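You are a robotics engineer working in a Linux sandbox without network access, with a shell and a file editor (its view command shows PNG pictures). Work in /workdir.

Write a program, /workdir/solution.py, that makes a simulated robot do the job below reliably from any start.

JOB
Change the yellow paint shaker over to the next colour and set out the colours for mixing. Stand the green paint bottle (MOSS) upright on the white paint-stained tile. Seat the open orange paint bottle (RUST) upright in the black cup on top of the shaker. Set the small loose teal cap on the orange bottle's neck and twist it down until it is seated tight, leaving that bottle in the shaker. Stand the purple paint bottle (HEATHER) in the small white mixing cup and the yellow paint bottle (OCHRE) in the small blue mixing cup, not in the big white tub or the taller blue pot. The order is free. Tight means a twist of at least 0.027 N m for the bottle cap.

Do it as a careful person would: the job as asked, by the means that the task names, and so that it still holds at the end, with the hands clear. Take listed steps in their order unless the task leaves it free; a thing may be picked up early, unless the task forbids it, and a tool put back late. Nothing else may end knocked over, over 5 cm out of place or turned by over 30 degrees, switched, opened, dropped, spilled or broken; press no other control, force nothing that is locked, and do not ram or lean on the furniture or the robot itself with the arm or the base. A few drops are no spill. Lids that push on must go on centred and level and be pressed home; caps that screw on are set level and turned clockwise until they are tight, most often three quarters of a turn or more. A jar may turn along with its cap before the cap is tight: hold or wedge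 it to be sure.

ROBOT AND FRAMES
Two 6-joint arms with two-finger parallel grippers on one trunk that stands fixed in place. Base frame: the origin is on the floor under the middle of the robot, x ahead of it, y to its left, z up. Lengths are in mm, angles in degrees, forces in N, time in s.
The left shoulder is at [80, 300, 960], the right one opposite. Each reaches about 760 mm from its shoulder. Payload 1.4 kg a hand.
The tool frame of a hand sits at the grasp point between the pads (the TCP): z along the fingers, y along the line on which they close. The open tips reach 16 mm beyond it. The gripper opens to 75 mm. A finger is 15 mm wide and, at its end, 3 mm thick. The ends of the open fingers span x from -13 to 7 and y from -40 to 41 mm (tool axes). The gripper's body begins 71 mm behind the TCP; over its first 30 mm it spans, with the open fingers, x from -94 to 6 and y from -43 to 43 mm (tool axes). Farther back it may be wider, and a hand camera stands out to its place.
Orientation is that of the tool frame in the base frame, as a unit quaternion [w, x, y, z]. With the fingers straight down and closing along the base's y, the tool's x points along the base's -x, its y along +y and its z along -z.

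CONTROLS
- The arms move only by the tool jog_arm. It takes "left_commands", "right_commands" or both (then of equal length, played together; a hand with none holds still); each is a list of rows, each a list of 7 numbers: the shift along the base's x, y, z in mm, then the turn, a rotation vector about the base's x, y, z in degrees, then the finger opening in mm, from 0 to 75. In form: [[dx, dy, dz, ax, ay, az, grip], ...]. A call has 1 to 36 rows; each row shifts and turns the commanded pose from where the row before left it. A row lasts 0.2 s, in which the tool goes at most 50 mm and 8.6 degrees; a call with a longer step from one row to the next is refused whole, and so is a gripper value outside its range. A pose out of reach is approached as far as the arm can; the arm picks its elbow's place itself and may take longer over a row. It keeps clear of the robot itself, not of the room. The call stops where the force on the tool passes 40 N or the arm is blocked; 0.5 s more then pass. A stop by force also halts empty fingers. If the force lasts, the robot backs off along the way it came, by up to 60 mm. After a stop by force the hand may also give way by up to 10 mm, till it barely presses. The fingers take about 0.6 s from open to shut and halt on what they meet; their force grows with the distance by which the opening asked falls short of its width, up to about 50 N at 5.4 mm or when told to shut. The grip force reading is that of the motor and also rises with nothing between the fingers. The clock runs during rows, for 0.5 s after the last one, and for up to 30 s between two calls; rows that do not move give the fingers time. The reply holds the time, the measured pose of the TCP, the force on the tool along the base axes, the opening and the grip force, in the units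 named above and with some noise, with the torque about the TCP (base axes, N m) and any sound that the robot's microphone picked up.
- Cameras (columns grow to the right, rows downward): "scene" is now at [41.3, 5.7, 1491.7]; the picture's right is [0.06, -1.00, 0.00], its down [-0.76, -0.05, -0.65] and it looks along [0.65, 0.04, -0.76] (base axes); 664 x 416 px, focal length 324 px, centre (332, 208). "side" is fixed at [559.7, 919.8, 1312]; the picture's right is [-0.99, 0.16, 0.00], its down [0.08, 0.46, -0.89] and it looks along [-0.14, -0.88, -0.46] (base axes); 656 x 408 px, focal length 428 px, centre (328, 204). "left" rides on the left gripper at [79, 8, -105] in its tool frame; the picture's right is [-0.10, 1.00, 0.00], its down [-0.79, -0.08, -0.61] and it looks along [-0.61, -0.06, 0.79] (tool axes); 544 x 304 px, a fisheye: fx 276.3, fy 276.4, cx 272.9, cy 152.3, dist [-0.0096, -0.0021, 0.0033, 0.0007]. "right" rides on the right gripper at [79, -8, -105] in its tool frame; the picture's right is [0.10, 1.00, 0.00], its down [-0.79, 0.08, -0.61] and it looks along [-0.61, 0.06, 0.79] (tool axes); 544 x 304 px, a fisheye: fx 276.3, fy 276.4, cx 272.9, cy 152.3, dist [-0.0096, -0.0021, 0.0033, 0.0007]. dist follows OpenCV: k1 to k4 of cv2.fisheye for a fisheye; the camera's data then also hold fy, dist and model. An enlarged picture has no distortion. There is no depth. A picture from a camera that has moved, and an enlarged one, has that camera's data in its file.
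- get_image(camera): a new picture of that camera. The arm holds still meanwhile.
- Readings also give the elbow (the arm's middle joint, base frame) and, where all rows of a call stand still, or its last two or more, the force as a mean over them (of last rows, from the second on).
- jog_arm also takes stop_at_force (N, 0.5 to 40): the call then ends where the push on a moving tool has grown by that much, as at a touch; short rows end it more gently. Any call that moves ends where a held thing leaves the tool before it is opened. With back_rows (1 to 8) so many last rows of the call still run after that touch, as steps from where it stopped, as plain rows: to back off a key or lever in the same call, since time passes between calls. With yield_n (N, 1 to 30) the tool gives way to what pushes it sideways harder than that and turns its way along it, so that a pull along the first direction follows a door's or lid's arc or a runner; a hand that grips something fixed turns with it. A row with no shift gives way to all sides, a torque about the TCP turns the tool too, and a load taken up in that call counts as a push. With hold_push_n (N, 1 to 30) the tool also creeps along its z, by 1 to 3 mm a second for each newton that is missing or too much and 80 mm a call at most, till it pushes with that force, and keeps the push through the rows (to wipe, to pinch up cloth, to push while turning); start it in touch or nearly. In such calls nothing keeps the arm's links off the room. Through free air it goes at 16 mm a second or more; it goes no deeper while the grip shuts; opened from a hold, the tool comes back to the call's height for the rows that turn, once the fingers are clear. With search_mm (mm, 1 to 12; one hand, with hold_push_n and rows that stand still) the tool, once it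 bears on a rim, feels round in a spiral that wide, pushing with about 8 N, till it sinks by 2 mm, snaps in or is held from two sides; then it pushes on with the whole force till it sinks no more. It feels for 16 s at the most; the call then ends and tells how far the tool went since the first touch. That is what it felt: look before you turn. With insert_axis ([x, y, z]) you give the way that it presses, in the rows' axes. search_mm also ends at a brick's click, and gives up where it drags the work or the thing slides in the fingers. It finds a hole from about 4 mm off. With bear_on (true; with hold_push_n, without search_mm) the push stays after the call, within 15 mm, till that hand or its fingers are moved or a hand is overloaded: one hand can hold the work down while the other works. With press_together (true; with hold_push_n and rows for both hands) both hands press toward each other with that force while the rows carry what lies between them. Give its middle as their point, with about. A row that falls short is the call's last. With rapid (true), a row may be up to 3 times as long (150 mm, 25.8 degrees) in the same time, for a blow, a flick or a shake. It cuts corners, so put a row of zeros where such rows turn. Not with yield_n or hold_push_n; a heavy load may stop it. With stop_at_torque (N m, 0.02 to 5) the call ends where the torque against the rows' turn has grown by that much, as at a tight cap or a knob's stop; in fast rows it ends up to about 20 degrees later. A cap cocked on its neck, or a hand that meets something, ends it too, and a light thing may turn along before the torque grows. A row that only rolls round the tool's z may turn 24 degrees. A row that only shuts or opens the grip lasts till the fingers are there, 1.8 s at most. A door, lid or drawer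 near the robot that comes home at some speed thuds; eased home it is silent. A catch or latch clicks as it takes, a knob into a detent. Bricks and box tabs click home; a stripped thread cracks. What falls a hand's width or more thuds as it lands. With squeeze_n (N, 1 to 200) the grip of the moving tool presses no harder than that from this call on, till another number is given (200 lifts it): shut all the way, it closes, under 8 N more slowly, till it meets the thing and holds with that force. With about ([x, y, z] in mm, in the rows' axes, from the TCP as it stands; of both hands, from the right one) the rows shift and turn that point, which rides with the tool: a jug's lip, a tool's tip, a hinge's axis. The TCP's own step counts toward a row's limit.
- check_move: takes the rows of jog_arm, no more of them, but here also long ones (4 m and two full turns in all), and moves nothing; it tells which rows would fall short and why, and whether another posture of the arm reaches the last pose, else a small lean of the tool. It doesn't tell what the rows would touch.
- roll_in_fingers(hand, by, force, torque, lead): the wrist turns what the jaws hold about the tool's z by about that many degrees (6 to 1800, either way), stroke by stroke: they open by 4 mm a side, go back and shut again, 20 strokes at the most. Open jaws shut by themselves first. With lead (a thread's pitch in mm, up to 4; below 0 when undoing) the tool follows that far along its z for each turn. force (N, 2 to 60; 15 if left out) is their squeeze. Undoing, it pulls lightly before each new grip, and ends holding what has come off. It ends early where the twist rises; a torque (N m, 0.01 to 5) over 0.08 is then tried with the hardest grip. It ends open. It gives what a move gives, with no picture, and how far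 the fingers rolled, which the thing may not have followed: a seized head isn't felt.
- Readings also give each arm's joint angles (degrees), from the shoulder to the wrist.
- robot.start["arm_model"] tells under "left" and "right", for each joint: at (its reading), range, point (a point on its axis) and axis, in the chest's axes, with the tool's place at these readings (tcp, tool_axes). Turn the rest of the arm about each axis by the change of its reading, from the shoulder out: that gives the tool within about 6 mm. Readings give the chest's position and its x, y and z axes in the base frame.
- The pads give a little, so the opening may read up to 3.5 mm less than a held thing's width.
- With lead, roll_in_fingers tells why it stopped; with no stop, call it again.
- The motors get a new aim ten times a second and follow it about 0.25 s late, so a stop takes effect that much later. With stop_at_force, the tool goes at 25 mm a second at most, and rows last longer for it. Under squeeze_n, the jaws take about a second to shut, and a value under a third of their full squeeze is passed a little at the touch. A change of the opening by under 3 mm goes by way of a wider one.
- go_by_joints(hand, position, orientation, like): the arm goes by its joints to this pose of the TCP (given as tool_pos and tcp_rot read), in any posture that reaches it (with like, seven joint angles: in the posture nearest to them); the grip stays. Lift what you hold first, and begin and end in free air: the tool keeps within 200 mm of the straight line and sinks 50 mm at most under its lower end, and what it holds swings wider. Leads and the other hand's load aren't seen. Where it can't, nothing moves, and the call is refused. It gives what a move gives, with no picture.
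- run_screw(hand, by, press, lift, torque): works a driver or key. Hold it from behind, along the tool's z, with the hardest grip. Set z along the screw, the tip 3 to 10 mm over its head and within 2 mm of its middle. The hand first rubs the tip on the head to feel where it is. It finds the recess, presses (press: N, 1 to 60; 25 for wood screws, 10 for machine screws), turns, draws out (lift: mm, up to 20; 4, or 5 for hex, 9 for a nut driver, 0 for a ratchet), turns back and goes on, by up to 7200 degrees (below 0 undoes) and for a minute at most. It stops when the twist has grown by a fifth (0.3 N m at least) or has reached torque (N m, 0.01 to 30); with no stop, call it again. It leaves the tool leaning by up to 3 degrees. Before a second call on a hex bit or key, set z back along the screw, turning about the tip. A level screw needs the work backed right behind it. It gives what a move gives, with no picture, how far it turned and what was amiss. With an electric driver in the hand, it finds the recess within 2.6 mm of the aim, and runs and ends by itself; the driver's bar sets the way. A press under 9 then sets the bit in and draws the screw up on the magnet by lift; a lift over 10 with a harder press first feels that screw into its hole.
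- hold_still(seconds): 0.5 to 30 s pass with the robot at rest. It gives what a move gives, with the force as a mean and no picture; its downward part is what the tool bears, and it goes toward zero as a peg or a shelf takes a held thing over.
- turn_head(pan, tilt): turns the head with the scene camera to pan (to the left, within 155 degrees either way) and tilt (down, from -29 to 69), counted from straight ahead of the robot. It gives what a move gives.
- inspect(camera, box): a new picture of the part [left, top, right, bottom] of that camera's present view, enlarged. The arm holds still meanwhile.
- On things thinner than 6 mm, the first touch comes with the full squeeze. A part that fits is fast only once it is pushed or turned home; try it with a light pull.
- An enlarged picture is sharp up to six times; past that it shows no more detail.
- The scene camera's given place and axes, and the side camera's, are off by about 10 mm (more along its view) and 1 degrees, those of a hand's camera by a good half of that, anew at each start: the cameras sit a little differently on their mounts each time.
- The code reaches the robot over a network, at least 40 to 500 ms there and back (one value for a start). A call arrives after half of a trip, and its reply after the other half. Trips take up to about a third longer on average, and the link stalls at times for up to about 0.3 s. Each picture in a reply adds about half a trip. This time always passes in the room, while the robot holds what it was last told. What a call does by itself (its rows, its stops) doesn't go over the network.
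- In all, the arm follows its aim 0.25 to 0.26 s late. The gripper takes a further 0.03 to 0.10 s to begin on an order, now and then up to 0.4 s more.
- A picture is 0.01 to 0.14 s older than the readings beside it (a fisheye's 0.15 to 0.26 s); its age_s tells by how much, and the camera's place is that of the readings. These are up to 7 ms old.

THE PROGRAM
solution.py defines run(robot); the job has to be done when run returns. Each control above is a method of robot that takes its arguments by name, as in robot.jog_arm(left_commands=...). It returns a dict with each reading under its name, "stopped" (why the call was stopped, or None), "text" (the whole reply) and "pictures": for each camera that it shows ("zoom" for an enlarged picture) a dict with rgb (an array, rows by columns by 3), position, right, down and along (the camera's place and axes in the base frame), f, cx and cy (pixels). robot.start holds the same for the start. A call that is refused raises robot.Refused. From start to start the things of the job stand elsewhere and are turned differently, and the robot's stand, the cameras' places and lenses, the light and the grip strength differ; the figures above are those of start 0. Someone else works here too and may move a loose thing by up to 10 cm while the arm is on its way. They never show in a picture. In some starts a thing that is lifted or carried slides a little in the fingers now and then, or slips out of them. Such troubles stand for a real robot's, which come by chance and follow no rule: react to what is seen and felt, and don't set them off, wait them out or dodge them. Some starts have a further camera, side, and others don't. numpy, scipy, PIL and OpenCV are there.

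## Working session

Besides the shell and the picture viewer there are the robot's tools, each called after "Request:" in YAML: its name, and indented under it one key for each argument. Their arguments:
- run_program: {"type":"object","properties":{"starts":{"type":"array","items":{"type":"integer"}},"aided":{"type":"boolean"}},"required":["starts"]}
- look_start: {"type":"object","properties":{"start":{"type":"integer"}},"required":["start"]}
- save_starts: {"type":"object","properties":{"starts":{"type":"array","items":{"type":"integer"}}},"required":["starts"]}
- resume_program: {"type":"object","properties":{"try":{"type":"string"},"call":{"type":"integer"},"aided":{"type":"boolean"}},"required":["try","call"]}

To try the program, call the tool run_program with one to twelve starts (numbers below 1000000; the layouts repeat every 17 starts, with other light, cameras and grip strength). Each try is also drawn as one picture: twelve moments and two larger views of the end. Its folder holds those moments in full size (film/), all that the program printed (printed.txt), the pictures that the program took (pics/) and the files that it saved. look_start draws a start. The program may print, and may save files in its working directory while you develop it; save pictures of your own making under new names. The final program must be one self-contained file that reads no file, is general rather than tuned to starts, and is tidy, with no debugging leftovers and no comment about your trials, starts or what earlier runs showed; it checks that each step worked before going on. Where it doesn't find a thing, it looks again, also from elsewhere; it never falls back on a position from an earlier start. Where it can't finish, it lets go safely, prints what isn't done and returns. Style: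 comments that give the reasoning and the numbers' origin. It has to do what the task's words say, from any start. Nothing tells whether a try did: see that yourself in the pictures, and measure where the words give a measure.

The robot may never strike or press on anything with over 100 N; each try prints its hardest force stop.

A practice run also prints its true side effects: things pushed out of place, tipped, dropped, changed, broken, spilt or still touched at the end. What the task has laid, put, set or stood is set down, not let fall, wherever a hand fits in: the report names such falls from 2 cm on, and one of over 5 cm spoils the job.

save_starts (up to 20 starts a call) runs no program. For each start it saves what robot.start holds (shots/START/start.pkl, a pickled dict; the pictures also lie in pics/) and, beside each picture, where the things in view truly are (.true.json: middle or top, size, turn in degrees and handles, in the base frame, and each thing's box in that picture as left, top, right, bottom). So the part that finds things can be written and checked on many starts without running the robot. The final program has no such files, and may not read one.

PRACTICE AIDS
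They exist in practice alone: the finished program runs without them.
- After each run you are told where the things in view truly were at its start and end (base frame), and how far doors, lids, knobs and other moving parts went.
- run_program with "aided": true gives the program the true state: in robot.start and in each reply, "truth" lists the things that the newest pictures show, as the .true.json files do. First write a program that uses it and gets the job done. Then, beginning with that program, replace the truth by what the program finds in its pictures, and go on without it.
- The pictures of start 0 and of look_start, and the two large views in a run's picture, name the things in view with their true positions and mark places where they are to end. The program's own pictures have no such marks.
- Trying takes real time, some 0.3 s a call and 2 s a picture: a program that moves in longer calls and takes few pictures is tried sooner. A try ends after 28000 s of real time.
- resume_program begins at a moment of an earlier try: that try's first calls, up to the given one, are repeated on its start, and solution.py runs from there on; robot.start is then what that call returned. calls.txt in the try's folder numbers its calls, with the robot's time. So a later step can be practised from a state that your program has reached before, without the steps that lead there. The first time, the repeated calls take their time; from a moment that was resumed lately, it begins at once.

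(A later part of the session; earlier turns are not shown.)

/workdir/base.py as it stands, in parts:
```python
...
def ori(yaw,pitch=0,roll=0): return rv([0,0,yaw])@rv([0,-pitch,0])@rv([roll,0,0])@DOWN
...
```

Request:
run_program:
  starts: [0,4,15]
  aided: true

```text
start 0: the program ran to its end; ended at 191 s after 235 calls; force stops 0; side effects: none; picture: runs/003_start0/film.png
truly, at the start (base frame, mm): paint bottle middle [520.0, 150.0, 900.0], turned -90.0 degrees; palette tile middle [538.0, 426.0, 803.0], turned -11.0 degrees; paint bottle middle [512.0, 240.0, 834.0], turned -106.0 degrees; paint shaker cup top [520.0, 150.0, 866.0], turned -90.0 degrees; paint bottle middle [480.0, -400.0, 834.0], turned -90.0 degrees; mixing cup middle [633.0, -426.0, 821.0], turned 66.0 degrees; paint bottle middle [480.0, -260.0, 834.0], turned -90.0 degrees; mixing cup middle [648.0, -121.0, 821.0], turned 20.0 degrees; bottle cap middle [480.0, -260.0, 863.0], turned -90.0 degrees; bottle cap middle [460.0, 250.0, 811.0], turned -90.0 degrees; bottle cap middle [520.0, 150.0, 929.0], turned -90.0 degrees; shaker cup middle [520.0, 150.0, 865.0], slid to -0.0 (shut 0.0, open 4.0); paint shaker middle [520.0, 150.0, 828.0], turned -90.0 degrees; bottle cap middle [480.0, -400.0, 863.0], turned -90.0 degrees
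truly, at the end (base frame, mm): paint bottle middle [520.0, 150.0, 900.0], turned -90.0 degrees; palette tile middle [538.0, 426.0, 803.0], turned -11.0 degrees; paint bottle middle [512.0, 240.0, 834.0], turned -106.0 degrees; paint shaker cup top [520.0, 150.0, 866.0], turned -90.0 degrees; paint bottle middle [480.0, -400.0, 834.0], turned -90.0 degrees; mixing cup middle [633.0, -426.0, 821.0], turned 66.0 degrees; paint bottle middle [480.0, -260.0, 834.0], turned -90.0 degrees; mixing cup middle [648.0, -121.0, 821.0], turned 20.0 degrees
truly, parts that move: shaker cup slides from 0 (shut) to 4 (open) mm: -0 at the start, -0 to -0 on the way, -0 at the end; second bench drawer unit drawer slides from 0 (shut) to 475 (open) mm: 0 at the start, 0 to 0 on the way, 0 at the end; top bench drawer unit drawer slides from 0 (shut) to 475 (open) mm: 0 at the start, 0 to 0 on the way, 0 at the end
] 
left [420. 330. 907.] err [-119.8  130.   -70.6] [ 0.1 -1.   7.5] F [-2.9, -1.8, 0.7] 
left [420. 330. 906.] err [-119.5  130.1  -69.7] [ 0.1 -1.   7.5] F [1.0, 0.0, 1.9] 
left [420. 330. 907.] err [-119.5  130.   -70.7] [ 0.1 -1.   7.5] F [1.3, -0.5, 0.9] 
left [420. 330. 908.] err [-119.6  130.   -71.6] [ 0.1 -1.   7.5] F [-0.6, 0.0, 0.4] 
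left [420. 330. 909.] err [-119.7  129.9  -72.5] [ 0.1 -1.   7.5] F [0.1, -0.1, -0.2] 
left [420. 330. 910.] err [-120.   129.5  -73.3] [ 0.  -1.   7.6] F [-0.9, -1.0, 0.9] 
left [ 400  330 1030] err [-120.4  128.4  -76.1] [-0.2 -0.2  7.5] F [-0.5, -1.6, -2.5] 
left [ 270  450 1030] err [-121.2  128.5  -72.4] [ 0.5 -0.7  7.7] F [-1.1, -4.3, -2.8] 
left [ 120  560 1030] err [-117.8  128.5  -69.6] [ 1.3 -0.2  7.1] F [1.8, -9.6, -4.3] 
right [ 270 -450 1030] err [-1.3  1.   1.2] [ 0.2 -0.3 -0. ] F [-5.4, 4.0, -4.1] 
right [ 450 -300 1000] err [-46.2 -36.7   6.2] [ 0.2 -0.5 -7.5] F [-5.8, 0.0, -2.1] 
right [ 500 -300  920] err [-47.7 -37.6   8.7] [ 0.2 -0.5 -7.5] F [-4.0, -1.0, 0.3] 
right [ 500 -300  920] err [-45.5 -36.    1.2] [ 0.2  0.4 -7. ] F [4.0, 1.1, 0.1] 
right [ 500 -300  920] err [-45.7 -38.2   0.1] [ 0.2  0.8 -8.3] F [2.8, -0.6, 0.1] 
right [ 500 -300  920] err [-46.8 -37.5   1.2] [ 0.1  0.7 -7.8] F [3.9, -0.7, 0.3] 
right [ 500 -300  920] err [-45.2 -35.3   7.3] [ 0.2 -0.6 -7. ] F [6.1, -0.2, 2.6] 
right [ 450 -450  920] err [-45.4 -39.    7.7] [-0.3 -0.7 -7.8] F [-5.3, 3.9, -1.0] 
right [ 600 -350  920] err [-120.   -85.4    7.6] [-0.1 -0.9 -7.5] F [-7.8, 2.5, -2.2] 
right [ 600 -300 1000] err [-120.7 -129.4  -75. ] [ 0.  -0.2 -7.3] F [6.6, -3.2, 0.4] 
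right [ 520 -150 1000] err [-120.5 -125.8  -69.3] [ 0.2 -0.2 -7.2] F [2.3, -0.3, -0.7] 
right [ 520    0 1000] err [-121.  -126.1  -66.5] [ 0.7 -1.5 -8.1] F [-6.7, -3.9, -1.5] 
right [500   0 900] err [-116.7 -128.5  -63.6] [ 1.  -1.4 -7.5] F [-3.5, -1.9, 1.9] 
right [500   0 930] err [-120.1 -127.6  -70.2] [ 3.5  1.6 -6.3] F [3.6, 2.2, 0.6] 
right [ 500    0 1000] err [-121.8 -125.7  -73.8] [ 4.1  3.6 -5.7] F [-1.3, 0.8, -3.5] 
right [ 480 -300 1000] err [-119.9 -125.8  -66.4] [ 0.1 -1.8 -7. ] F [-0.9, 0.5, -0.2] 
right [ 420 -330  910] err [-118.8 -124.8  -68.8] [ 0.1 -1.4 -7.5] F [0.7, 0.6, 1.4] 
right [ 400 -330 1030] err [-122.3 -126.7  -73.1] [ 0.5 -0.6 -7.7] F [1.3, 1.0, -1.8] 
right [ 270 -450 1030] err [-120.7 -125.2  -66.9] [-1.  -0.9 -7.4] F [-2.4, 6.0, -3.6] 
right [ 120 -560 1030] err [-118.1 -126.1  -64.7] [-1.8 -0.2 -6.6] F [1.2, 9.1, -3.1]

start 4: the program ran to its end; ended at 223 s after 235 calls; force stops 0; side effects: none; picture: runs/003_start4/film.png
truly, at the start (base frame, mm): paint bottle middle [520.0, 200.0, 900.0], turned -90.0 degrees; palette tile middle [506.0, 527.0, 803.0], turned -151.0 degrees; paint bottle middle [552.0, 292.0, 834.0], turned 168.0 degrees; paint shaker cup top [520.0, 200.0, 866.0], turned -90.0 degrees; paint bottle middle [480.0, -350.0, 834.0], turned -90.0 degrees; mixing cup middle [596.0, -343.0, 821.0], turned -58.0 degrees; paint bottle middle [480.0, -210.0, 834.0], turned -90.0 degrees; mixing cup middle [471.0, -88.0, 821.0], turned 97.0 degrees; bottle cap middle [480.0, -350.0, 863.0], turned -90.0 degrees; bottle cap middle [480.0, -210.0, 863.0], turned -90.0 degrees; bottle cap middle [460.0, 300.0, 811.0], turned -90.0 degrees; bottle cap middle [520.0, 200.0, 929.0], turned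 -90.0 degrees; shaker cup middle [520.0, 200.0, 865.0], slid to -0.0 (shut 0.0, open 4.0); paint shaker middle [520.0, 200.0, 828.0], turned -90.0 degrees
truly, at the end (base frame, mm): paint bottle middle [520.0, 200.0, 900.0], turned -90.0 degrees; palette tile middle [506.0, 527.0, 803.0], turned -151.0 degrees; paint bottle middle [552.0, 292.0, 834.0], turned 168.0 degrees; paint shaker cup top [520.0, 200.0, 866.0], turned -90.0 degrees; paint bottle middle [480.0, -350.0, 834.0], turned -90.0 degrees; mixing cup middle [596.0, -343.0, 821.0], turned -58.0 degrees; paint bottle middle [480.0, -210.0, 834.0], turned -90.0 degrees; mixing cup middle [471.0, -88.0, 821.0], turned 97.0 degrees
truly, parts that move: shaker cup slides from 0 (shut) to 4 (open) mm: -0 at the start, -0 to -0 on the way, -0 at the end; top bench drawer unit drawer slides from 0 (shut) to 475 (open) mm: 0 at the start, 0 to 0 on the way, 0 at the end; second bench drawer unit drawer slides from 0 (shut) to 475 (open) mm: 0 at the start, 0 to 0 on the way, 0 at the end
, 1.3, 1.5] 
left [420. 330. 907.] err [-121.   130.7  -64.1] [ 0.2 -1.1  7.5] F [0.2, 0.0, 1.0] 
left [420. 330. 906.] err [-121.1  130.6  -64.2] [ 0.2 -1.1  7.5] F [0.7, 0.2, 2.0] 
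left [420. 330. 907.] err [-121.3  130.5  -65.1] [ 0.2 -1.1  7.5] F [0.6, 0.1, 0.0] 
left [420. 330. 908.] err [-121.3  130.5  -66.2] [ 0.2 -1.1  7.5] F [0.0, 0.4, 1.3] 
left [420. 330. 909.] err [-121.4  130.4  -67.1] [ 0.2 -1.1  7.5] F [0.9, 0.3, 0.3] 
left [420. 330. 910.] err [-121.9  130.   -67.7] [ 0.2 -1.   7.5] F [0.7, 0.6, -0.1] 
left [ 400  330 1030] err [-122.4  128.1  -70.9] [-0.2 -0.1  7.5] F [-0.2, -0.2, -2.6] 
left [ 270  450 1030] err [-125.   127.   -71.4] [ 0.6 -0.4  7.3] F [0.1, -1.8, -0.5] 
left [ 120  560 1030] err [-121.1  128.   -66.8] [ 1.  -0.3  7.1] F [1.8, -11.0, -2.9] 
right [ 270 -450 1030] err [ -0.1   3.4 -19.7] [-0.1 -0.3 -0.1] F [-0.4, -1.0, 0.7] 
right [ 450 -300 1000] err [ -2.5   2.2 -19.1] [ 0.1 -0.9 -0.6] F [-11.2, 0.3, -4.8] 
right [ 500 -300  920] err [ -3.3   1.7 -19.1] [ 0.1 -0.5 -0.6] F [-13.9, -0.7, -3.2] 
right [ 500 -300  920] err [ -2.9   1.8 -25.5] [0.1 0.8 0.6] F [8.3, -0.2, 0.8] 
right [ 500 -300  920] err [ -1.9  -0.6 -25.3] [-0.   0.5 -0.7] F [9.5, -0.5, 1.6] 
right [ 500 -300  920] err [ -1.3   0.2 -25.1] [-0.   0.4 -0.4] F [12.5, 0.6, 0.8] 
right [ 500 -300  920] err [ -1.    2.9 -17.1] [ 0.  -0.7  0.6] F [-7.0, 0.7, -2.0] 
right [ 450 -450  920] err [ -1.9   2.  -24.7] [-0.1  0.8  0.1] F [3.8, -1.1, -0.2] 
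right [ 600 -350  920] err [-85.3 -63.9 -20.7] [-1.  -3.3  0.2] F [-14.1, 3.2, -3.7] 
right [ 600 -300 1000] err [ -89.1 -107.7 -102.3] [-0.6 -2.1  0.2] F [6.5, -1.9, -0.8] 
right [ 520 -150 1000] err [ -97.2 -105.9  -95.9] [0.1 0.  0.3] F [8.5, 0.7, 0.9] 
right [ 520    0 1000] err [ -99.4 -104.4  -89.8] [ 0.6 -1.  -0.6] F [-7.0, -3.8, -1.7] 
right [500   0 900] err [ -95.6 -104.5  -83.3] [ 0.8 -1.3 -0.1] F [2.1, 0.4, 5.6] 
right [500   0 930] err [ -96.  -105.   -94.5] [-0.2  0.  -0.4] F [6.2, 4.0, -1.8] 
right [ 500    0 1000] err [ -96.5 -102.3  -94.4] [ 0.5 -0.5 -0.2] F [1.1, 1.6, -1.4] 
right [ 480 -300 1000] err [ -99.2 -103.   -89.9] [ 0.  -1.5  0.5] F [-6.5, 2.1, -1.8] 
right [ 420 -330  910] err [ -96.5 -101.7  -91.9] [-0.3 -1.   0.1] F [2.9, -0.4, 1.2] 
right [ 400 -330 1030] err [ -99.  -102.9  -97.2] [0.1 0.  0. ] F [-0.5, 1.6, -2.3] 
right [ 270 -450 1030] err [ -98.4 -103.   -92.3] [-0.6 -0.5 -0. ] F [-2.0, 5.1, -1.9] 
right [ 120 -560 1030] err [ -96.8 -102.7  -90.3] [-1.1 -0.   0.6] F [-0.8, 9.0, -2.8]

start 15: the program ran to its end; ended at 261 s after 235 calls; force stops 0; side effects: none; picture: runs/003_start15/film.png
truly, at the start (base frame, mm): paint bottle middle [470.0, 200.0, 900.0], turned -90.0 degrees; palette tile middle [351.0, 414.0, 803.0], turned -67.0 degrees; paint bottle middle [527.0, 376.0, 834.0], turned -165.0 degrees; paint shaker cup top [470.0, 200.0, 866.0], turned -90.0 degrees; paint bottle middle [430.0, -350.0, 834.0], turned -90.0 degrees; mixing cup middle [641.0, -333.0, 821.0], turned -58.0 degrees; paint bottle middle [430.0, -210.0, 834.0], turned -90.0 degrees; mixing cup middle [451.0, -84.0, 821.0], turned -11.0 degrees; bottle cap middle [430.0, -350.0, 863.0], turned -90.0 degrees; bottle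 cap middle [430.0, -210.0, 863.0], turned -90.0 degrees; bottle cap middle [410.0, 300.0, 811.0], turned -90.0 degrees; bottle cap middle [470.0, 200.0, 929.0], turned -90.0 degrees; shaker cup middle [470.0, 200.0, 865.0], slid to -0.0 (shut 0.0, open 4.0); paint shaker middle [470.0, 200.0, 828.0], turned -90.0 degrees; craft stick middle [810.0, -300.0, 801.0], turned -2.0 degrees; craft stick middle [814.0, -323.0, 801.0], turned 2.0 degrees
truly, at the end (base frame, mm): paint bottle middle [470.0, 200.0, 900.0], turned -90.0 degrees; palette tile middle [351.0, 414.0, 803.0], turned -67.0 degrees; paint bottle middle [527.0, 376.0, 834.0], turned -165.0 degrees; paint shaker cup top [470.0, 200.0, 866.0], turned -90.0 degrees; paint bottle middle [430.0, -350.0, 834.0], turned -90.0 degrees; mixing cup middle [641.0, -333.0, 821.0], turned -58.0 degrees; paint bottle middle [430.0, -210.0, 834.0], turned -90.0 degrees; mixing cup middle [451.0, -84.0, 821.0], turned -11.0 degrees
truly, parts that move: shaker cup slides from 0 (shut) to 4 (open) mm: -0 at the start, -0 to -0 on the way, -0 at the end; second bench drawer unit drawer slides from 0 (shut) to 475 (open) mm: 0 at the start, 0 to 0 on the way, 0 at the end
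7] 
left [420. 330. 907.] err [-116.9  125.   -65.2] [ 0.3 -1.3  6.3] F [1.1, 0.6, 1.6] 
left [420. 330. 906.] err [-117.   125.2  -64.4] [ 0.3 -1.3  6.3] F [0.1, 0.8, 1.3] 
left [420. 330. 907.] err [-117.2  125.1  -65.4] [ 0.3 -1.3  6.3] F [-0.8, -0.3, 1.3] 
left [420. 330. 908.] err [-117.3  125.1  -66.3] [ 0.3 -1.3  6.3] F [-0.1, -1.6, 0.4] 
left [420. 330. 909.] err [-117.2  124.7  -67.1] [ 0.3 -1.1  6.3] F [-0.4, -0.4, 0.3] 
left [420. 330. 910.] err [-117.2  124.7  -68.2] [ 0.3 -1.1  6.2] F [0.1, 0.4, 0.3] 
left [ 400  330 1030] err [-119.3  121.8  -73.1] [-0.1 -0.3  6.3] F [-1.7, -2.5, -3.0] 
left [ 270  450 1030] err [-119.   125.1  -69.1] [ 1.1 -0.9  6.4] F [-0.7, -4.9, -2.8] 
left [ 120  560 1030] err [-116.3  124.1  -64.2] [ 1.5 -0.1  5.5] F [1.5, -7.7, -3.1] 
right [ 270 -450 1030] err [ -2.7   0.5 -19.6] [-0.1 -0.3 -0.2] F [-4.9, 2.3, -2.7] 
right [ 450 -300 1000] err [ -3.2  -0.3 -18.9] [ 0.1 -0.8 -0.7] F [-11.6, -0.4, -4.0] 
right [ 500 -300  920] err [ -3.5   0.  -15. ] [ 0.   0.  -0.6] F [-10.9, -1.1, -2.3] 
right [ 500 -300  920] err [ -1.7   2.4 -25.9] [-0.   1.   0.5] F [8.0, 0.4, 0.0] 
right [ 500 -300  920] err [ -1.3  -1.1 -25. ] [-0.1  0.6 -0.5] F [9.4, -0.3, 1.0] 
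right [ 500 -300  920] err [ -0.3  -0.8 -24.8] [ 0.1  0.6 -0.6] F [10.6, 1.1, 0.7] 
right [ 500 -300  920] err [  0.5   1.9 -17.5] [ 0.1 -0.5  0.5] F [-10.0, 0.5, -1.9] 
right [ 450 -450  920] err [ -1.8   0.4 -26.1] [ 0.   0.8 -0.5] F [4.7, -0.8, 0.0] 
right [ 600 -350  920] err [-98.6 -66.3 -19.2] [-0.5 -0.3  0. ] F [7.4, -3.4, 1.1] 
right [ 600 -300 1000] err [-101.5 -109.7  -97.6] [-0.1  0.5  0.1] F [-6.9, 0.4, -2.4] 
right [ 520 -150 1000] err [-100.8 -108.9  -95. ] [0.1 0.1 0.2] F [6.4, 0.0, 1.1] 
right [ 520    0 1000] err [-101.5 -107.4  -88.6] [ 0.5 -0.8 -0.3] F [-7.0, -4.5, -1.3] 
right [500   0 900] err [ -96.9 -105.7  -82.6] [ 0.5 -1.2  0.1] F [2.8, 0.9, 5.1] 
right [500   0 930] err [ -99.9 -107.2  -94.2] [-0.2 -0.2 -0.4] F [4.9, 1.1, -0.9] 
right [ 500    0 1000] err [ -99.1 -105.7  -93.5] [ 0.5 -0.8 -0.2] F [3.8, 2.8, -1.3] 
right [ 480 -300 1000] err [-102.9 -105.8  -90.6] [ 0.1 -1.   0.1] F [-3.5, 1.6, -1.1] 
right [ 420 -330  910] err [ -98.  -108.   -90.4] [-0.2 -0.9 -0.2] F [3.7, -0.1, -0.3] 
right [ 400 -330 1030] err [-102.3 -106.2  -95.7] [ 0.2 -0.1  0. ] F [-0.2, 0.4, -2.5] 
right [ 270 -450 1030] err [-100.6 -105.8  -91.6] [-0.7 -0.5 -0. ] F [0.8, 1.2, -0.5] 
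right [ 120 -560 1030] err [ -99.  -106.   -90.8] [-1.1 -0.   0.6] F [1.7, 10.6, -2.8]
```

```bash
cd /workdir; head -24 runs/003_start0/printed.txt; echo; head -8 runs/003_start4/printed.txt; sed -n 24,44p runs/003_start4/printed.txt | cut -c1-80
```

```text
left [ 306.3  299.9 1030. ] err [ 0.9 -0.1  2. ] [-0.  -0.1 -0.1] F [2.0, -0.7, 2.5] 
left [ 270  450 1030] err [-0.5 -2.6 -2. ] [ 0.2  0.2 -0.2] F [-3.2, -3.3, -3.9] 
left [ 120  560 1030] err [ 0.4 -2.5 -0.7] [-0.   0.3 -0.2] F [-1.4, -5.2, -3.2] 
right [ 284.1 -172.7 1030. ] err [ 0.3 -0.1  0.5] [-0.   0.1  0. ] F [1.3, -0.2, 1.9] 
right [ 270 -450 1030] err [0.2 2.5 1.2] [-0.2 -0.2 -0.3] F [-4.7, 4.0, -3.7] 
right [ 120 -560 1030] err [-0.2  3.1  0.2] [-0.1 -0.1  0.2] F [0.0, 4.2, -2.5] 
left [ 270  450 1030] err [-2.6 -1.5 -1.1] [-0.1 -0.1  0. ] F [-1.9, 0.0, -0.8] 
left [ 450  300 1000] err [-46.1  37.6   5.7] [-0.1 -0.7  7.5] F [-6.4, 1.2, -2.1] 
left [500 300 920] err [-48.9  37.3   7.2] [-0.2  0.   7.5] F [-2.6, 0.4, 0.0] 
left [500 300 920] err [-45.5  35.8   2. ] [-0.1  0.2  7.1] F [10.7, 0.3, 1.5] 
left [500 300 920] err [-46.5  38.1   1.5] [-0.   0.3  8.1] F [9.7, 1.1, 1.9] 
left [500 300 920] err [-46.5  38.    2.3] [-0.1  0.6  7.9] F [9.4, 0.6, 0.8] 
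left [500 300 920] err [-46.9  36.2   8.1] [-0.2 -0.3  7. ] F [-10.0, -2.3, -3.7] 
left [450 450 920] err [-46.8  34.9   5.5] [ 0.  -0.3  7.7] F [-5.5, -3.8, -1.0] 
left [600 350 920] err [-109.7   87.     2.8] [ 0.6 -3.1  7.3] F [-4.3, -0.8, -3.1] 
left [ 600  300 1000] err [-106.6  135.7  -73.9] [ 0.7 -3.9  7.5] F [7.8, 1.6, 0.7] 
left [ 520  150 1000] err [-120.1  131.7  -74.1] [-0.3 -0.2  7.3] F [7.7, -0.9, 1.5] 
left [ 520    0 1000] err [-122.7  130.8  -68.1] [-0.8 -1.2  8.1] F [-8.7, 4.5, -2.7] 
left [500   0 900] err [-116.6  129.3  -65.8] [-0.8 -1.2  7.5] F [0.0, 0.3, 2.7] 
left [500   0 930] err [-120.1  130.   -72.8] [-3.5  1.8  6.4] F [3.4, -2.6, -0.7] 
left [ 500    0 1000] err [-122.   130.2  -77.8] [-3.8  3.7  5.4] F [-1.7, 0.3, -4.1] 
left [ 480  300 1000] err [-119.7  127.1  -70. ] [-0.1 -1.4  7. ] F [-3.7, -0.6, -0.5] 
left [420 330 910] err [-117.7  129.5  -69.5] [-0.2 -0.8  7.5] F [3.4, 1.5, 0.7] 
left [421. 330. 910.] err [-120.3  129.2  -71.5] [ 0.  -0.7  7.5] F [1.2, 1.6, -0.5] 

left [ 250.   480.9 1030. ] err [0.4 0.2 1.1] [ 0.1 -0.1 -0. ] F [0.7, 0.6, 0.7] 
left [ 270  450 1030] err [-2.7  0.3 -0.7] [ 0.4 -0.2  0.3] F [-2.7, -2.3, -2.2] 
left [ 120  560 1030] err [ 2.4 -1.3 -0.8] [ 0.2  0.1 -0.1] F [-0.6, -5.8, -4.6] 
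right [ 398.5 -300.7 1030. ] err [ -1.3   0.9 -18.6] [-0.  -0.3 -0. ] F [-4.9, 0.2, -2.4] 
right [ 270 -450 1030] err [ -1.7  -1.8 -20.2] [ 0.1  0.3 -0. ] F [-3.4, 1.3, -2.9] 
right [ 120 -560 1030] err [  0.9   2.8 -19.5] [-0.1  0.1  0.4] F [0.1, 5.2, -3.9] 
left [ 270  450 1030] err [-1.4 -1.  -1.3] [-0.1 -0.3  0.5] F [-4.2, -2.5, -3.9] 
left [ 450  300 1000] err [-36.8  39.4   5.6] [-0.1 -3.   7.6] F [-5.9, -1.3, -3.5] 
left [421. 330. 910.] err [-123.7  130.7  -66.6] [ 0.1 -0.8  7.3] F [0.5, 0.2, 0
left [422. 330. 910.] err [-124.6  130.4  -66.6] [ 0.1 -0.8  7.3] F [-1.7, -1.1,
left [423. 330. 910.] err [-124.8  131.   -66.2] [ 0.1 -0.9  7.3] F [-3.4, -2.6,
left [424. 330. 910.] err [-125.2  130.7  -65.7] [ 0.1 -0.9  7.2] F [-4.2, -1.2,
left [425. 330. 910.] err [-125.2  130.6  -65.6] [ 0.1 -0.9  7.3] F [-2.6, -1.4,
left [426. 330. 910.] err [-125.8  130.6  -66. ] [ 0.1 -0.9  7.5] F [-6.3, -2.7,
left [425. 330. 910.] err [-124.6  130.5  -65.7] [ 0.1 -1.   7.5] F [-3.3, -0.2,
left [424. 330. 910.] err [-123.5  130.5  -65.6] [ 0.1 -1.   7.5] F [-1.6, 0.2, 
left [423. 330. 910.] err [-122.6  130.9  -65.6] [ 0.1 -1.   7.5] F [0.1, 0.2, 0
left [422. 330. 910.] err [-122.2  131.6  -65.6] [ 0.1 -1.   7.6] F [4.3, 1.9, 0
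left [421. 330. 910.] err [-121.6  130.9  -66.2] [ 0.1 -0.9  7.6] F [1.6, -0.3, 
left [420. 330. 910.] err [-121.2  130.6  -66.5] [ 0.1 -0.8  7.5] F [3.4, 1.9, 0
left [419. 330. 910.] err [-122.9  129.9  -67.9] [-0.1 -0.5  7.5] F [3.1, 0.3, -
left [418. 330. 910.] err [-122.1  130.1  -67.8] [-0.1 -0.5  7.5] F [3.2, 1.1, 0
left [417. 330. 910.] err [-121.3  129.7  -67.8] [-0.1 -0.5  7.5] F [2.8, 1.6, -
left [416. 330. 910.] err [-122.2  128.8  -68. ] [-0.2 -0.3  7.5] F [3.6, 1.4, 0
left [417. 330. 910.] err [-122.9  129.   -68.4] [-0.1 -0.5  7.5] F [3.3, 0.4, -
left [418. 330. 910.] err [-123.9  129.   -68.4] [-0.1 -0.5  7.5] F [1.9, 0.6, -
left [419. 330. 910.] err [-124.8  128.7  -68.5] [-0.1 -0.5  7.5] F [-1.0, -1.2,
left [420. 330. 910.] err [-125.3  128.5  -68.5] [-0.1 -0.5  7.5] F [-1.8, -0.3,
left [420. 331. 910.] err [-125.9  128.1  -68.4] [-0.1 -0.5  7.5] F [-0.4, -1.0,
```

```bash
cd /workdir; cat > kin.py <<'E'
import numpy as np, pickle
from base import *
J=[0,1,3,4,5,6]
class Kin:
    def __init__(s,m):
        s.q0=np.array(m['at'])[J]; s.lim=np.array(m['range'])[J]; s.pt=np.array(m['point'])[J]+[0,0,960]
        a=np.array(m['axis'])[J]; s.ax=a/np.linalg.norm(a,axis=1)[:,None]; s.p0=np.array(m['tcp'])+[0,0,960]
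        s.R0=Rot.from_matrix(np.array(m['tool_axes']).T).as_matrix()
    def fk(s,q,full=False):
        R=np.eye(3); t=np.zeros(3); P=[];A=[]
        Rs=Rot.from_rotvec(s.ax*(q-s.q0)[:,None],degrees=True).as_matrix()
        for i in range(6):
            P.append(R@s.pt[i]+t); A.append(R@s.ax[i])
            t=t+R@(s.pt[i]-Rs[i]@s.pt[i]); R=R@Rs[i]
        if full: return R@s.p0+t,R@s.R0,np.array(P),np.array(A)
        return R@s.p0+t,R@s.R0
    def ik(s,p,R,q=None):
        q=np.array([0,40,60,60,90,0.]) if q is None else q.copy()
        for it in range(60):
            p1,R1,P,A=s.fk(q,True)
            e=np.r_[p-p1,200*Rot.from_matrix(R@R1.T).as_rotvec()]
            if np.linalg.norm(e)<0.05: return q
            Jm=np.vstack([np.cross(A,p1-P).T,200*A.T])
            d=np.degrees(np.linalg.solve(Jm.T@Jm+25*np.eye(6),Jm.T@e)); q=q+d*min(1,20/np.abs(d).max())
        return None
    def margin(s,p,R):
        q=s.ik(np.array(p,float),R)
        return -99 if q is None else min((q-s.lim[:,0]).min(),(s.lim[:,1]-q).min())
def load(s): 
    m=pickle.load(open(f'shots/{s}/start.pkl','rb'))['arm_model']; return {h:Kin(m[h]) for h in m}
if __name__=='__main__':
    K=load(0); E=[]
    for e in pickle.load(open('runs/003_start0/log.pkl','rb')):
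        if e['tag']=='pose':
            h=e['cam']; st=e['state']; p,R=K[h].fk(np.array(st[h+'_joint angles'])[J])
            E.append(np.r_[p-st[h+'_tool_pos'],(Rot.from_matrix(R)*Rot.from_quat(st[h+'_tcp_rot'],scalar_first=True).inv()).as_rotvec(degrees=True)])
    print(np.abs(E).max(0))
    for h,p in(('left',[520,150,925]),('left',[520,150,965]),('left',[460,250,818]),('left',[582,313,850]),('right',[520,200,895]),('right',[520,150,895]),('right',[720,-229,920]),('right',[720,-229,870])):
        az=np.degrees(np.arctan2(p[1]-(300 if h=='left' else -300),p[0]-60))
        print(h,p,round(az),'yaw rel -120..120')
        for pit in(0,10,15,20,30,45,60): print('  ',pit,[int(K[h].margin(p,ori(az+y,pit))) for y in range(-120,121,20)])
E
python3 kin.py
```

```text
[0.54996281 0.51537177 0.47586105 0.13292046 0.12366589 0.15814817]
left [520, 150, 925] -18 yaw rel -120..120
   0 [2, 1, -9, -99, -99, -99, -99, -99, -99, -99, -9, 1, 2]
   10 [-7, -4, -1, 2, 4, 5, 6, 5, 4, 2, 0, -4, -7]
   15 [-99, -8, 1, 9, 15, 18, 20, 18, 15, 9, 1, -8, -99]
   20 [-99, -99, 3, 14, 23, 28, 30, 28, 23, 14, 3, -99, -99]
   30 [-99, -99, 5, 24, 38, 46, 49, 46, 38, 24, 5, -99, -99]
   45 [-99, -99, 6, 38, 56, 71, 71, 71, 56, 38, 6, -99, -99]
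   60 [-99, -99, 2, 31, 45, 56, 53, 56, 45, 31, 2, -99, -99]
left [520, 150, 965] -18 yaw rel -120..120
   0 [-5, -99, -99, -99, -99, -99, -99, -99, -99, -99, -99, -99, -5]
   10 [-99, -99, -99, -99, -99, -99, -99, -99, -99, -99, -99, -99, -99]
   15 [-99, -99, -99, -99, 0, 5, 7, 5, 0, -99, -99, -99, -99]
   20 [-99, -99, -99, 2, 12, 18, 20, 18, 12, 2, -99, -99, -99]
   30 [-99, -99, -99, 14, 29, 37, 40, 37, 29, 14, -99, -99, -99]
   45 [-99, -99, -6, 29, 51, 63, 67, 63, 51, 29, -6, -99, -99]
   60 [-99, -99, -9, 31, 45, 61, 58, 61, 45, 31, -9, -99, -99]
left [460, 250, 818] -7 yaw rel -120..120
   0 [3, 24, 37, 34, 33, 31, 31, 31, 33, 34, 37, 24, 3]
   10 [0, 19, 39, 42, 45, 46, 47, 46, 45, 42, 39, 19, 0]
   15 [-2, 17, 38, 46, 51, 54, 55, 54, 51, 46, 38, 17, -2]
   20 [-5, 15, 36, 50, 57, 61, 63, 61, 57, 50, 36, 15, -5]
   30 [-11, 9, 32, 55, 61, 57, 56, 57, 61, 55, 32, 9, -11]
   45 [-21, -1, 24, 45, 49, 41, 39, 41, 49, 45, 24, -1, -21]
   60 [-34, -16, 13, 30, 38, 29, 26, 29, 38, 30, 13, -16, -34]
left [582, 313, 850] 1 yaw rel -120..120
   0 [2, 3, -99, -99, -99, -99, -99, -99, -99, -99, -99, 3, 2]
   10 [-99, -99, -99, -99, -99, -99, -99, -99, -99, -99, -99, -99, -99]
   15 [-99, -99, -99, 12, 20, 24, 25, 24, 20, 12, -99, -99, -99]
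   20 [-99, -99, 5, 20, 30, 36, 38, 36, 30, 20, 5, -99, -99]
   30 [-99, -99, 9, 32, 47, 55, 58, 55, 47, 32, 9, -99, -99]
   45 [-99, -99, 10, 46, 56, 71, 74, 71, 56, 46, 10, -99, -99]
   60 [-99, -99, 5, 32, 46, 61, 57, 61, 46, 32, 5, -99, -99]
right [520, 200, 895] 47 yaw rel -120..120
   0 [-99, -99, -99, -99, -99, -99, -99, -99, -99, -99, -99, -99, -99]
   10 [-99, -99, -99, -99, -99, -99, -99, -99, -99, -99, -99, -99, -99]
   15 [-99, -99, -99, -99, -99, -99, -99, -99, -99, -99, -99, -99, -99]
   20 [-99, -99, -99, -99, -99, -99, -99, -99, -99, -99, -99, -99, -99]
   30 [-99, -99, -99, -99, -99, -99, -99, -99, -99, -99, -99, -99, -99]
   45 [-99, -99, -99, -99, -99, -99, -99, -99, -99, -99, -99, -99, -99]
   60 [-99, -99, -99, -99, -99, 46, 53, 46, -99, -99, -99, -99, -99]
right [520, 150, 895] 44 yaw rel -120..120
   0 [-99, -99, -99, -99, -99, -99, -99, -99, -99, -99, -99, -99, -99]
   10 [-99, -99, -99, -99, -99, -99, -99, -99, -99, -99, -99, -99, -99]
   15 [-99, -99, -99, -99, -99, -99, -99, -99, -99, -99, -99, -99, -99]
   20 [-99, -99, -99, -99, -99, -99, -99, -99, -99, -99, -99, -99, -99]
   30 [-99, -99, -99, -99, -99, -99, -99, -99, -99, -99, -99, -99, -99]
   45 [-99, -99, -99, -99, -99, 26, 37, 26, -99, -99, -99, -99, -99]
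   60 [-99, -99, -99, -99, 47, 66, 69, 66, 47, -99, -99, -99, -99]
right [720, -229, 920] 6 yaw rel -120..120
   0 [-99, -99, -99, -99, -99, -99, -99, -99, -99, -99, -99, -99, -99]
   10 [-99, -99, -99, -99, -99, -99, -99, -99, -99, -99, -99, -99, -99]
   15 [-99, -99, -99, -99, -99, -99, -99, -99, -99, -99, -99, -99, -99]
   20 [-99, -99, -99, -99, -99, -99, -99, -99, -99, -99, -99, -99, -99]
   30 [-99, -99, -99, -99, -99, -99, -99, -99, -99, -99, -99, -99, -99]
   45 [-99, -99, -99, -99, -99, -99, -99, -99, -99, -99, -99, -99, -99]
   60 [-99, -99, -99, -99, 14, 52, 59, 52, 14, -99, -99, -99, -99]
right [720, -229, 870] 6 yaw rel -120..120
   0 [-99, -99, -99, -99, -99, -99, -99, -99, -99, -99, -99, -99, -99]
   10 [-99, -99, -99, -99, -99, -99, -99, -99, -99, -99, -99, -99, -99]
   15 [-99, -99, -99, -99, -99, -99, -99, -99, -99, -99, -99, -99, -99]
   20 [-99, -99, -99, -99, -99, -99, -99, -99, -99, -99, -99, -99, -99]
   30 [-99, -99, -99, -99, -99, -99, -99, -99, -99, -99, -99, -99, -99]
   45 [-99, -99, -99, -99, -99, -99, -99, -99, -99, -99, -99, -99, -99]
   60 [-99, -99, -99, -99, 34, 58, 62, 58, 34, -99, -99, -99, -99]
```

```bash
cd /workdir; cat > reg.py <<'E'
import numpy as np, pickle, cv2, time
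from scipy.spatial.transform import Rotation as Rot
class Cam:
    def __init__(s,pic):
        s.rgb=pic['rgb']; s.f=pic['f']; s.c=np.array([pic['cx'],pic['cy']])-0.5; s.p=np.array(pic['position'],float)
        s.R=Rot.from_matrix(np.array([pic['right'],pic['down'],pic['along']]).T).as_matrix()
    def proj(s,P):
        d=(np.asarray(P,float)-s.p)@s.R; return s.c+s.f*d[...,:2]/np.maximum(d[...,2:],1e-3)
    def ray(s,u):
        u=(np.asarray(u,float)-s.c)/s.f; return np.concatenate([u,np.ones(u.shape[:-1]+(1,))],-1)@s.R.T
    def hit(s,u,z=800):
        r=s.ray(u); return s.p+r*((z-s.p[2])/r[...,2:])
def ortho(c,res=1.0,x=(250,900),y=(-700,750)):
    X,Y=np.meshgrid(np.arange(x[1],x[0],-res),np.arange(y[1],y[0],-res),indexing='ij')
    u=c.proj(np.dstack([X,Y,0*X+800])).astype(np.float32); h,w=c.rgb.shape[:2]
    m=(u[...,0]>1)&(u[...,0]<w-2)&(u[...,1]>1)&(u[...,1]<h-2)
    return cv2.remap(c.rgb,u[...,0],u[...,1],cv2.INTER_LINEAR),m
if __name__=='__main__':
    L=pickle.load(open('runs/003_start4/log.pkl','rb')); out=[]
    for tag in('tile4','pose'):
        M=None
        for e in [e for e in L if e['tag']==tag][(0 if tag=='tile4' else 1)::(1 if tag=='tile4' else 15)]:
            o,m=ortho(Cam(e['pic'])); M=o*0 if M is None else M; M[m]=o[m]; print(e['pic']['f'])
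        out.append(M)
    cv2.imwrite('v/a.png',np.vstack(out)[...,::-1])
E
python3 reg.py
```

```text
1130.2
1130.2
1130.2
1130.2
1130.2
1130.2
1130.2
1130.2
361.5
361.5
361.5
```

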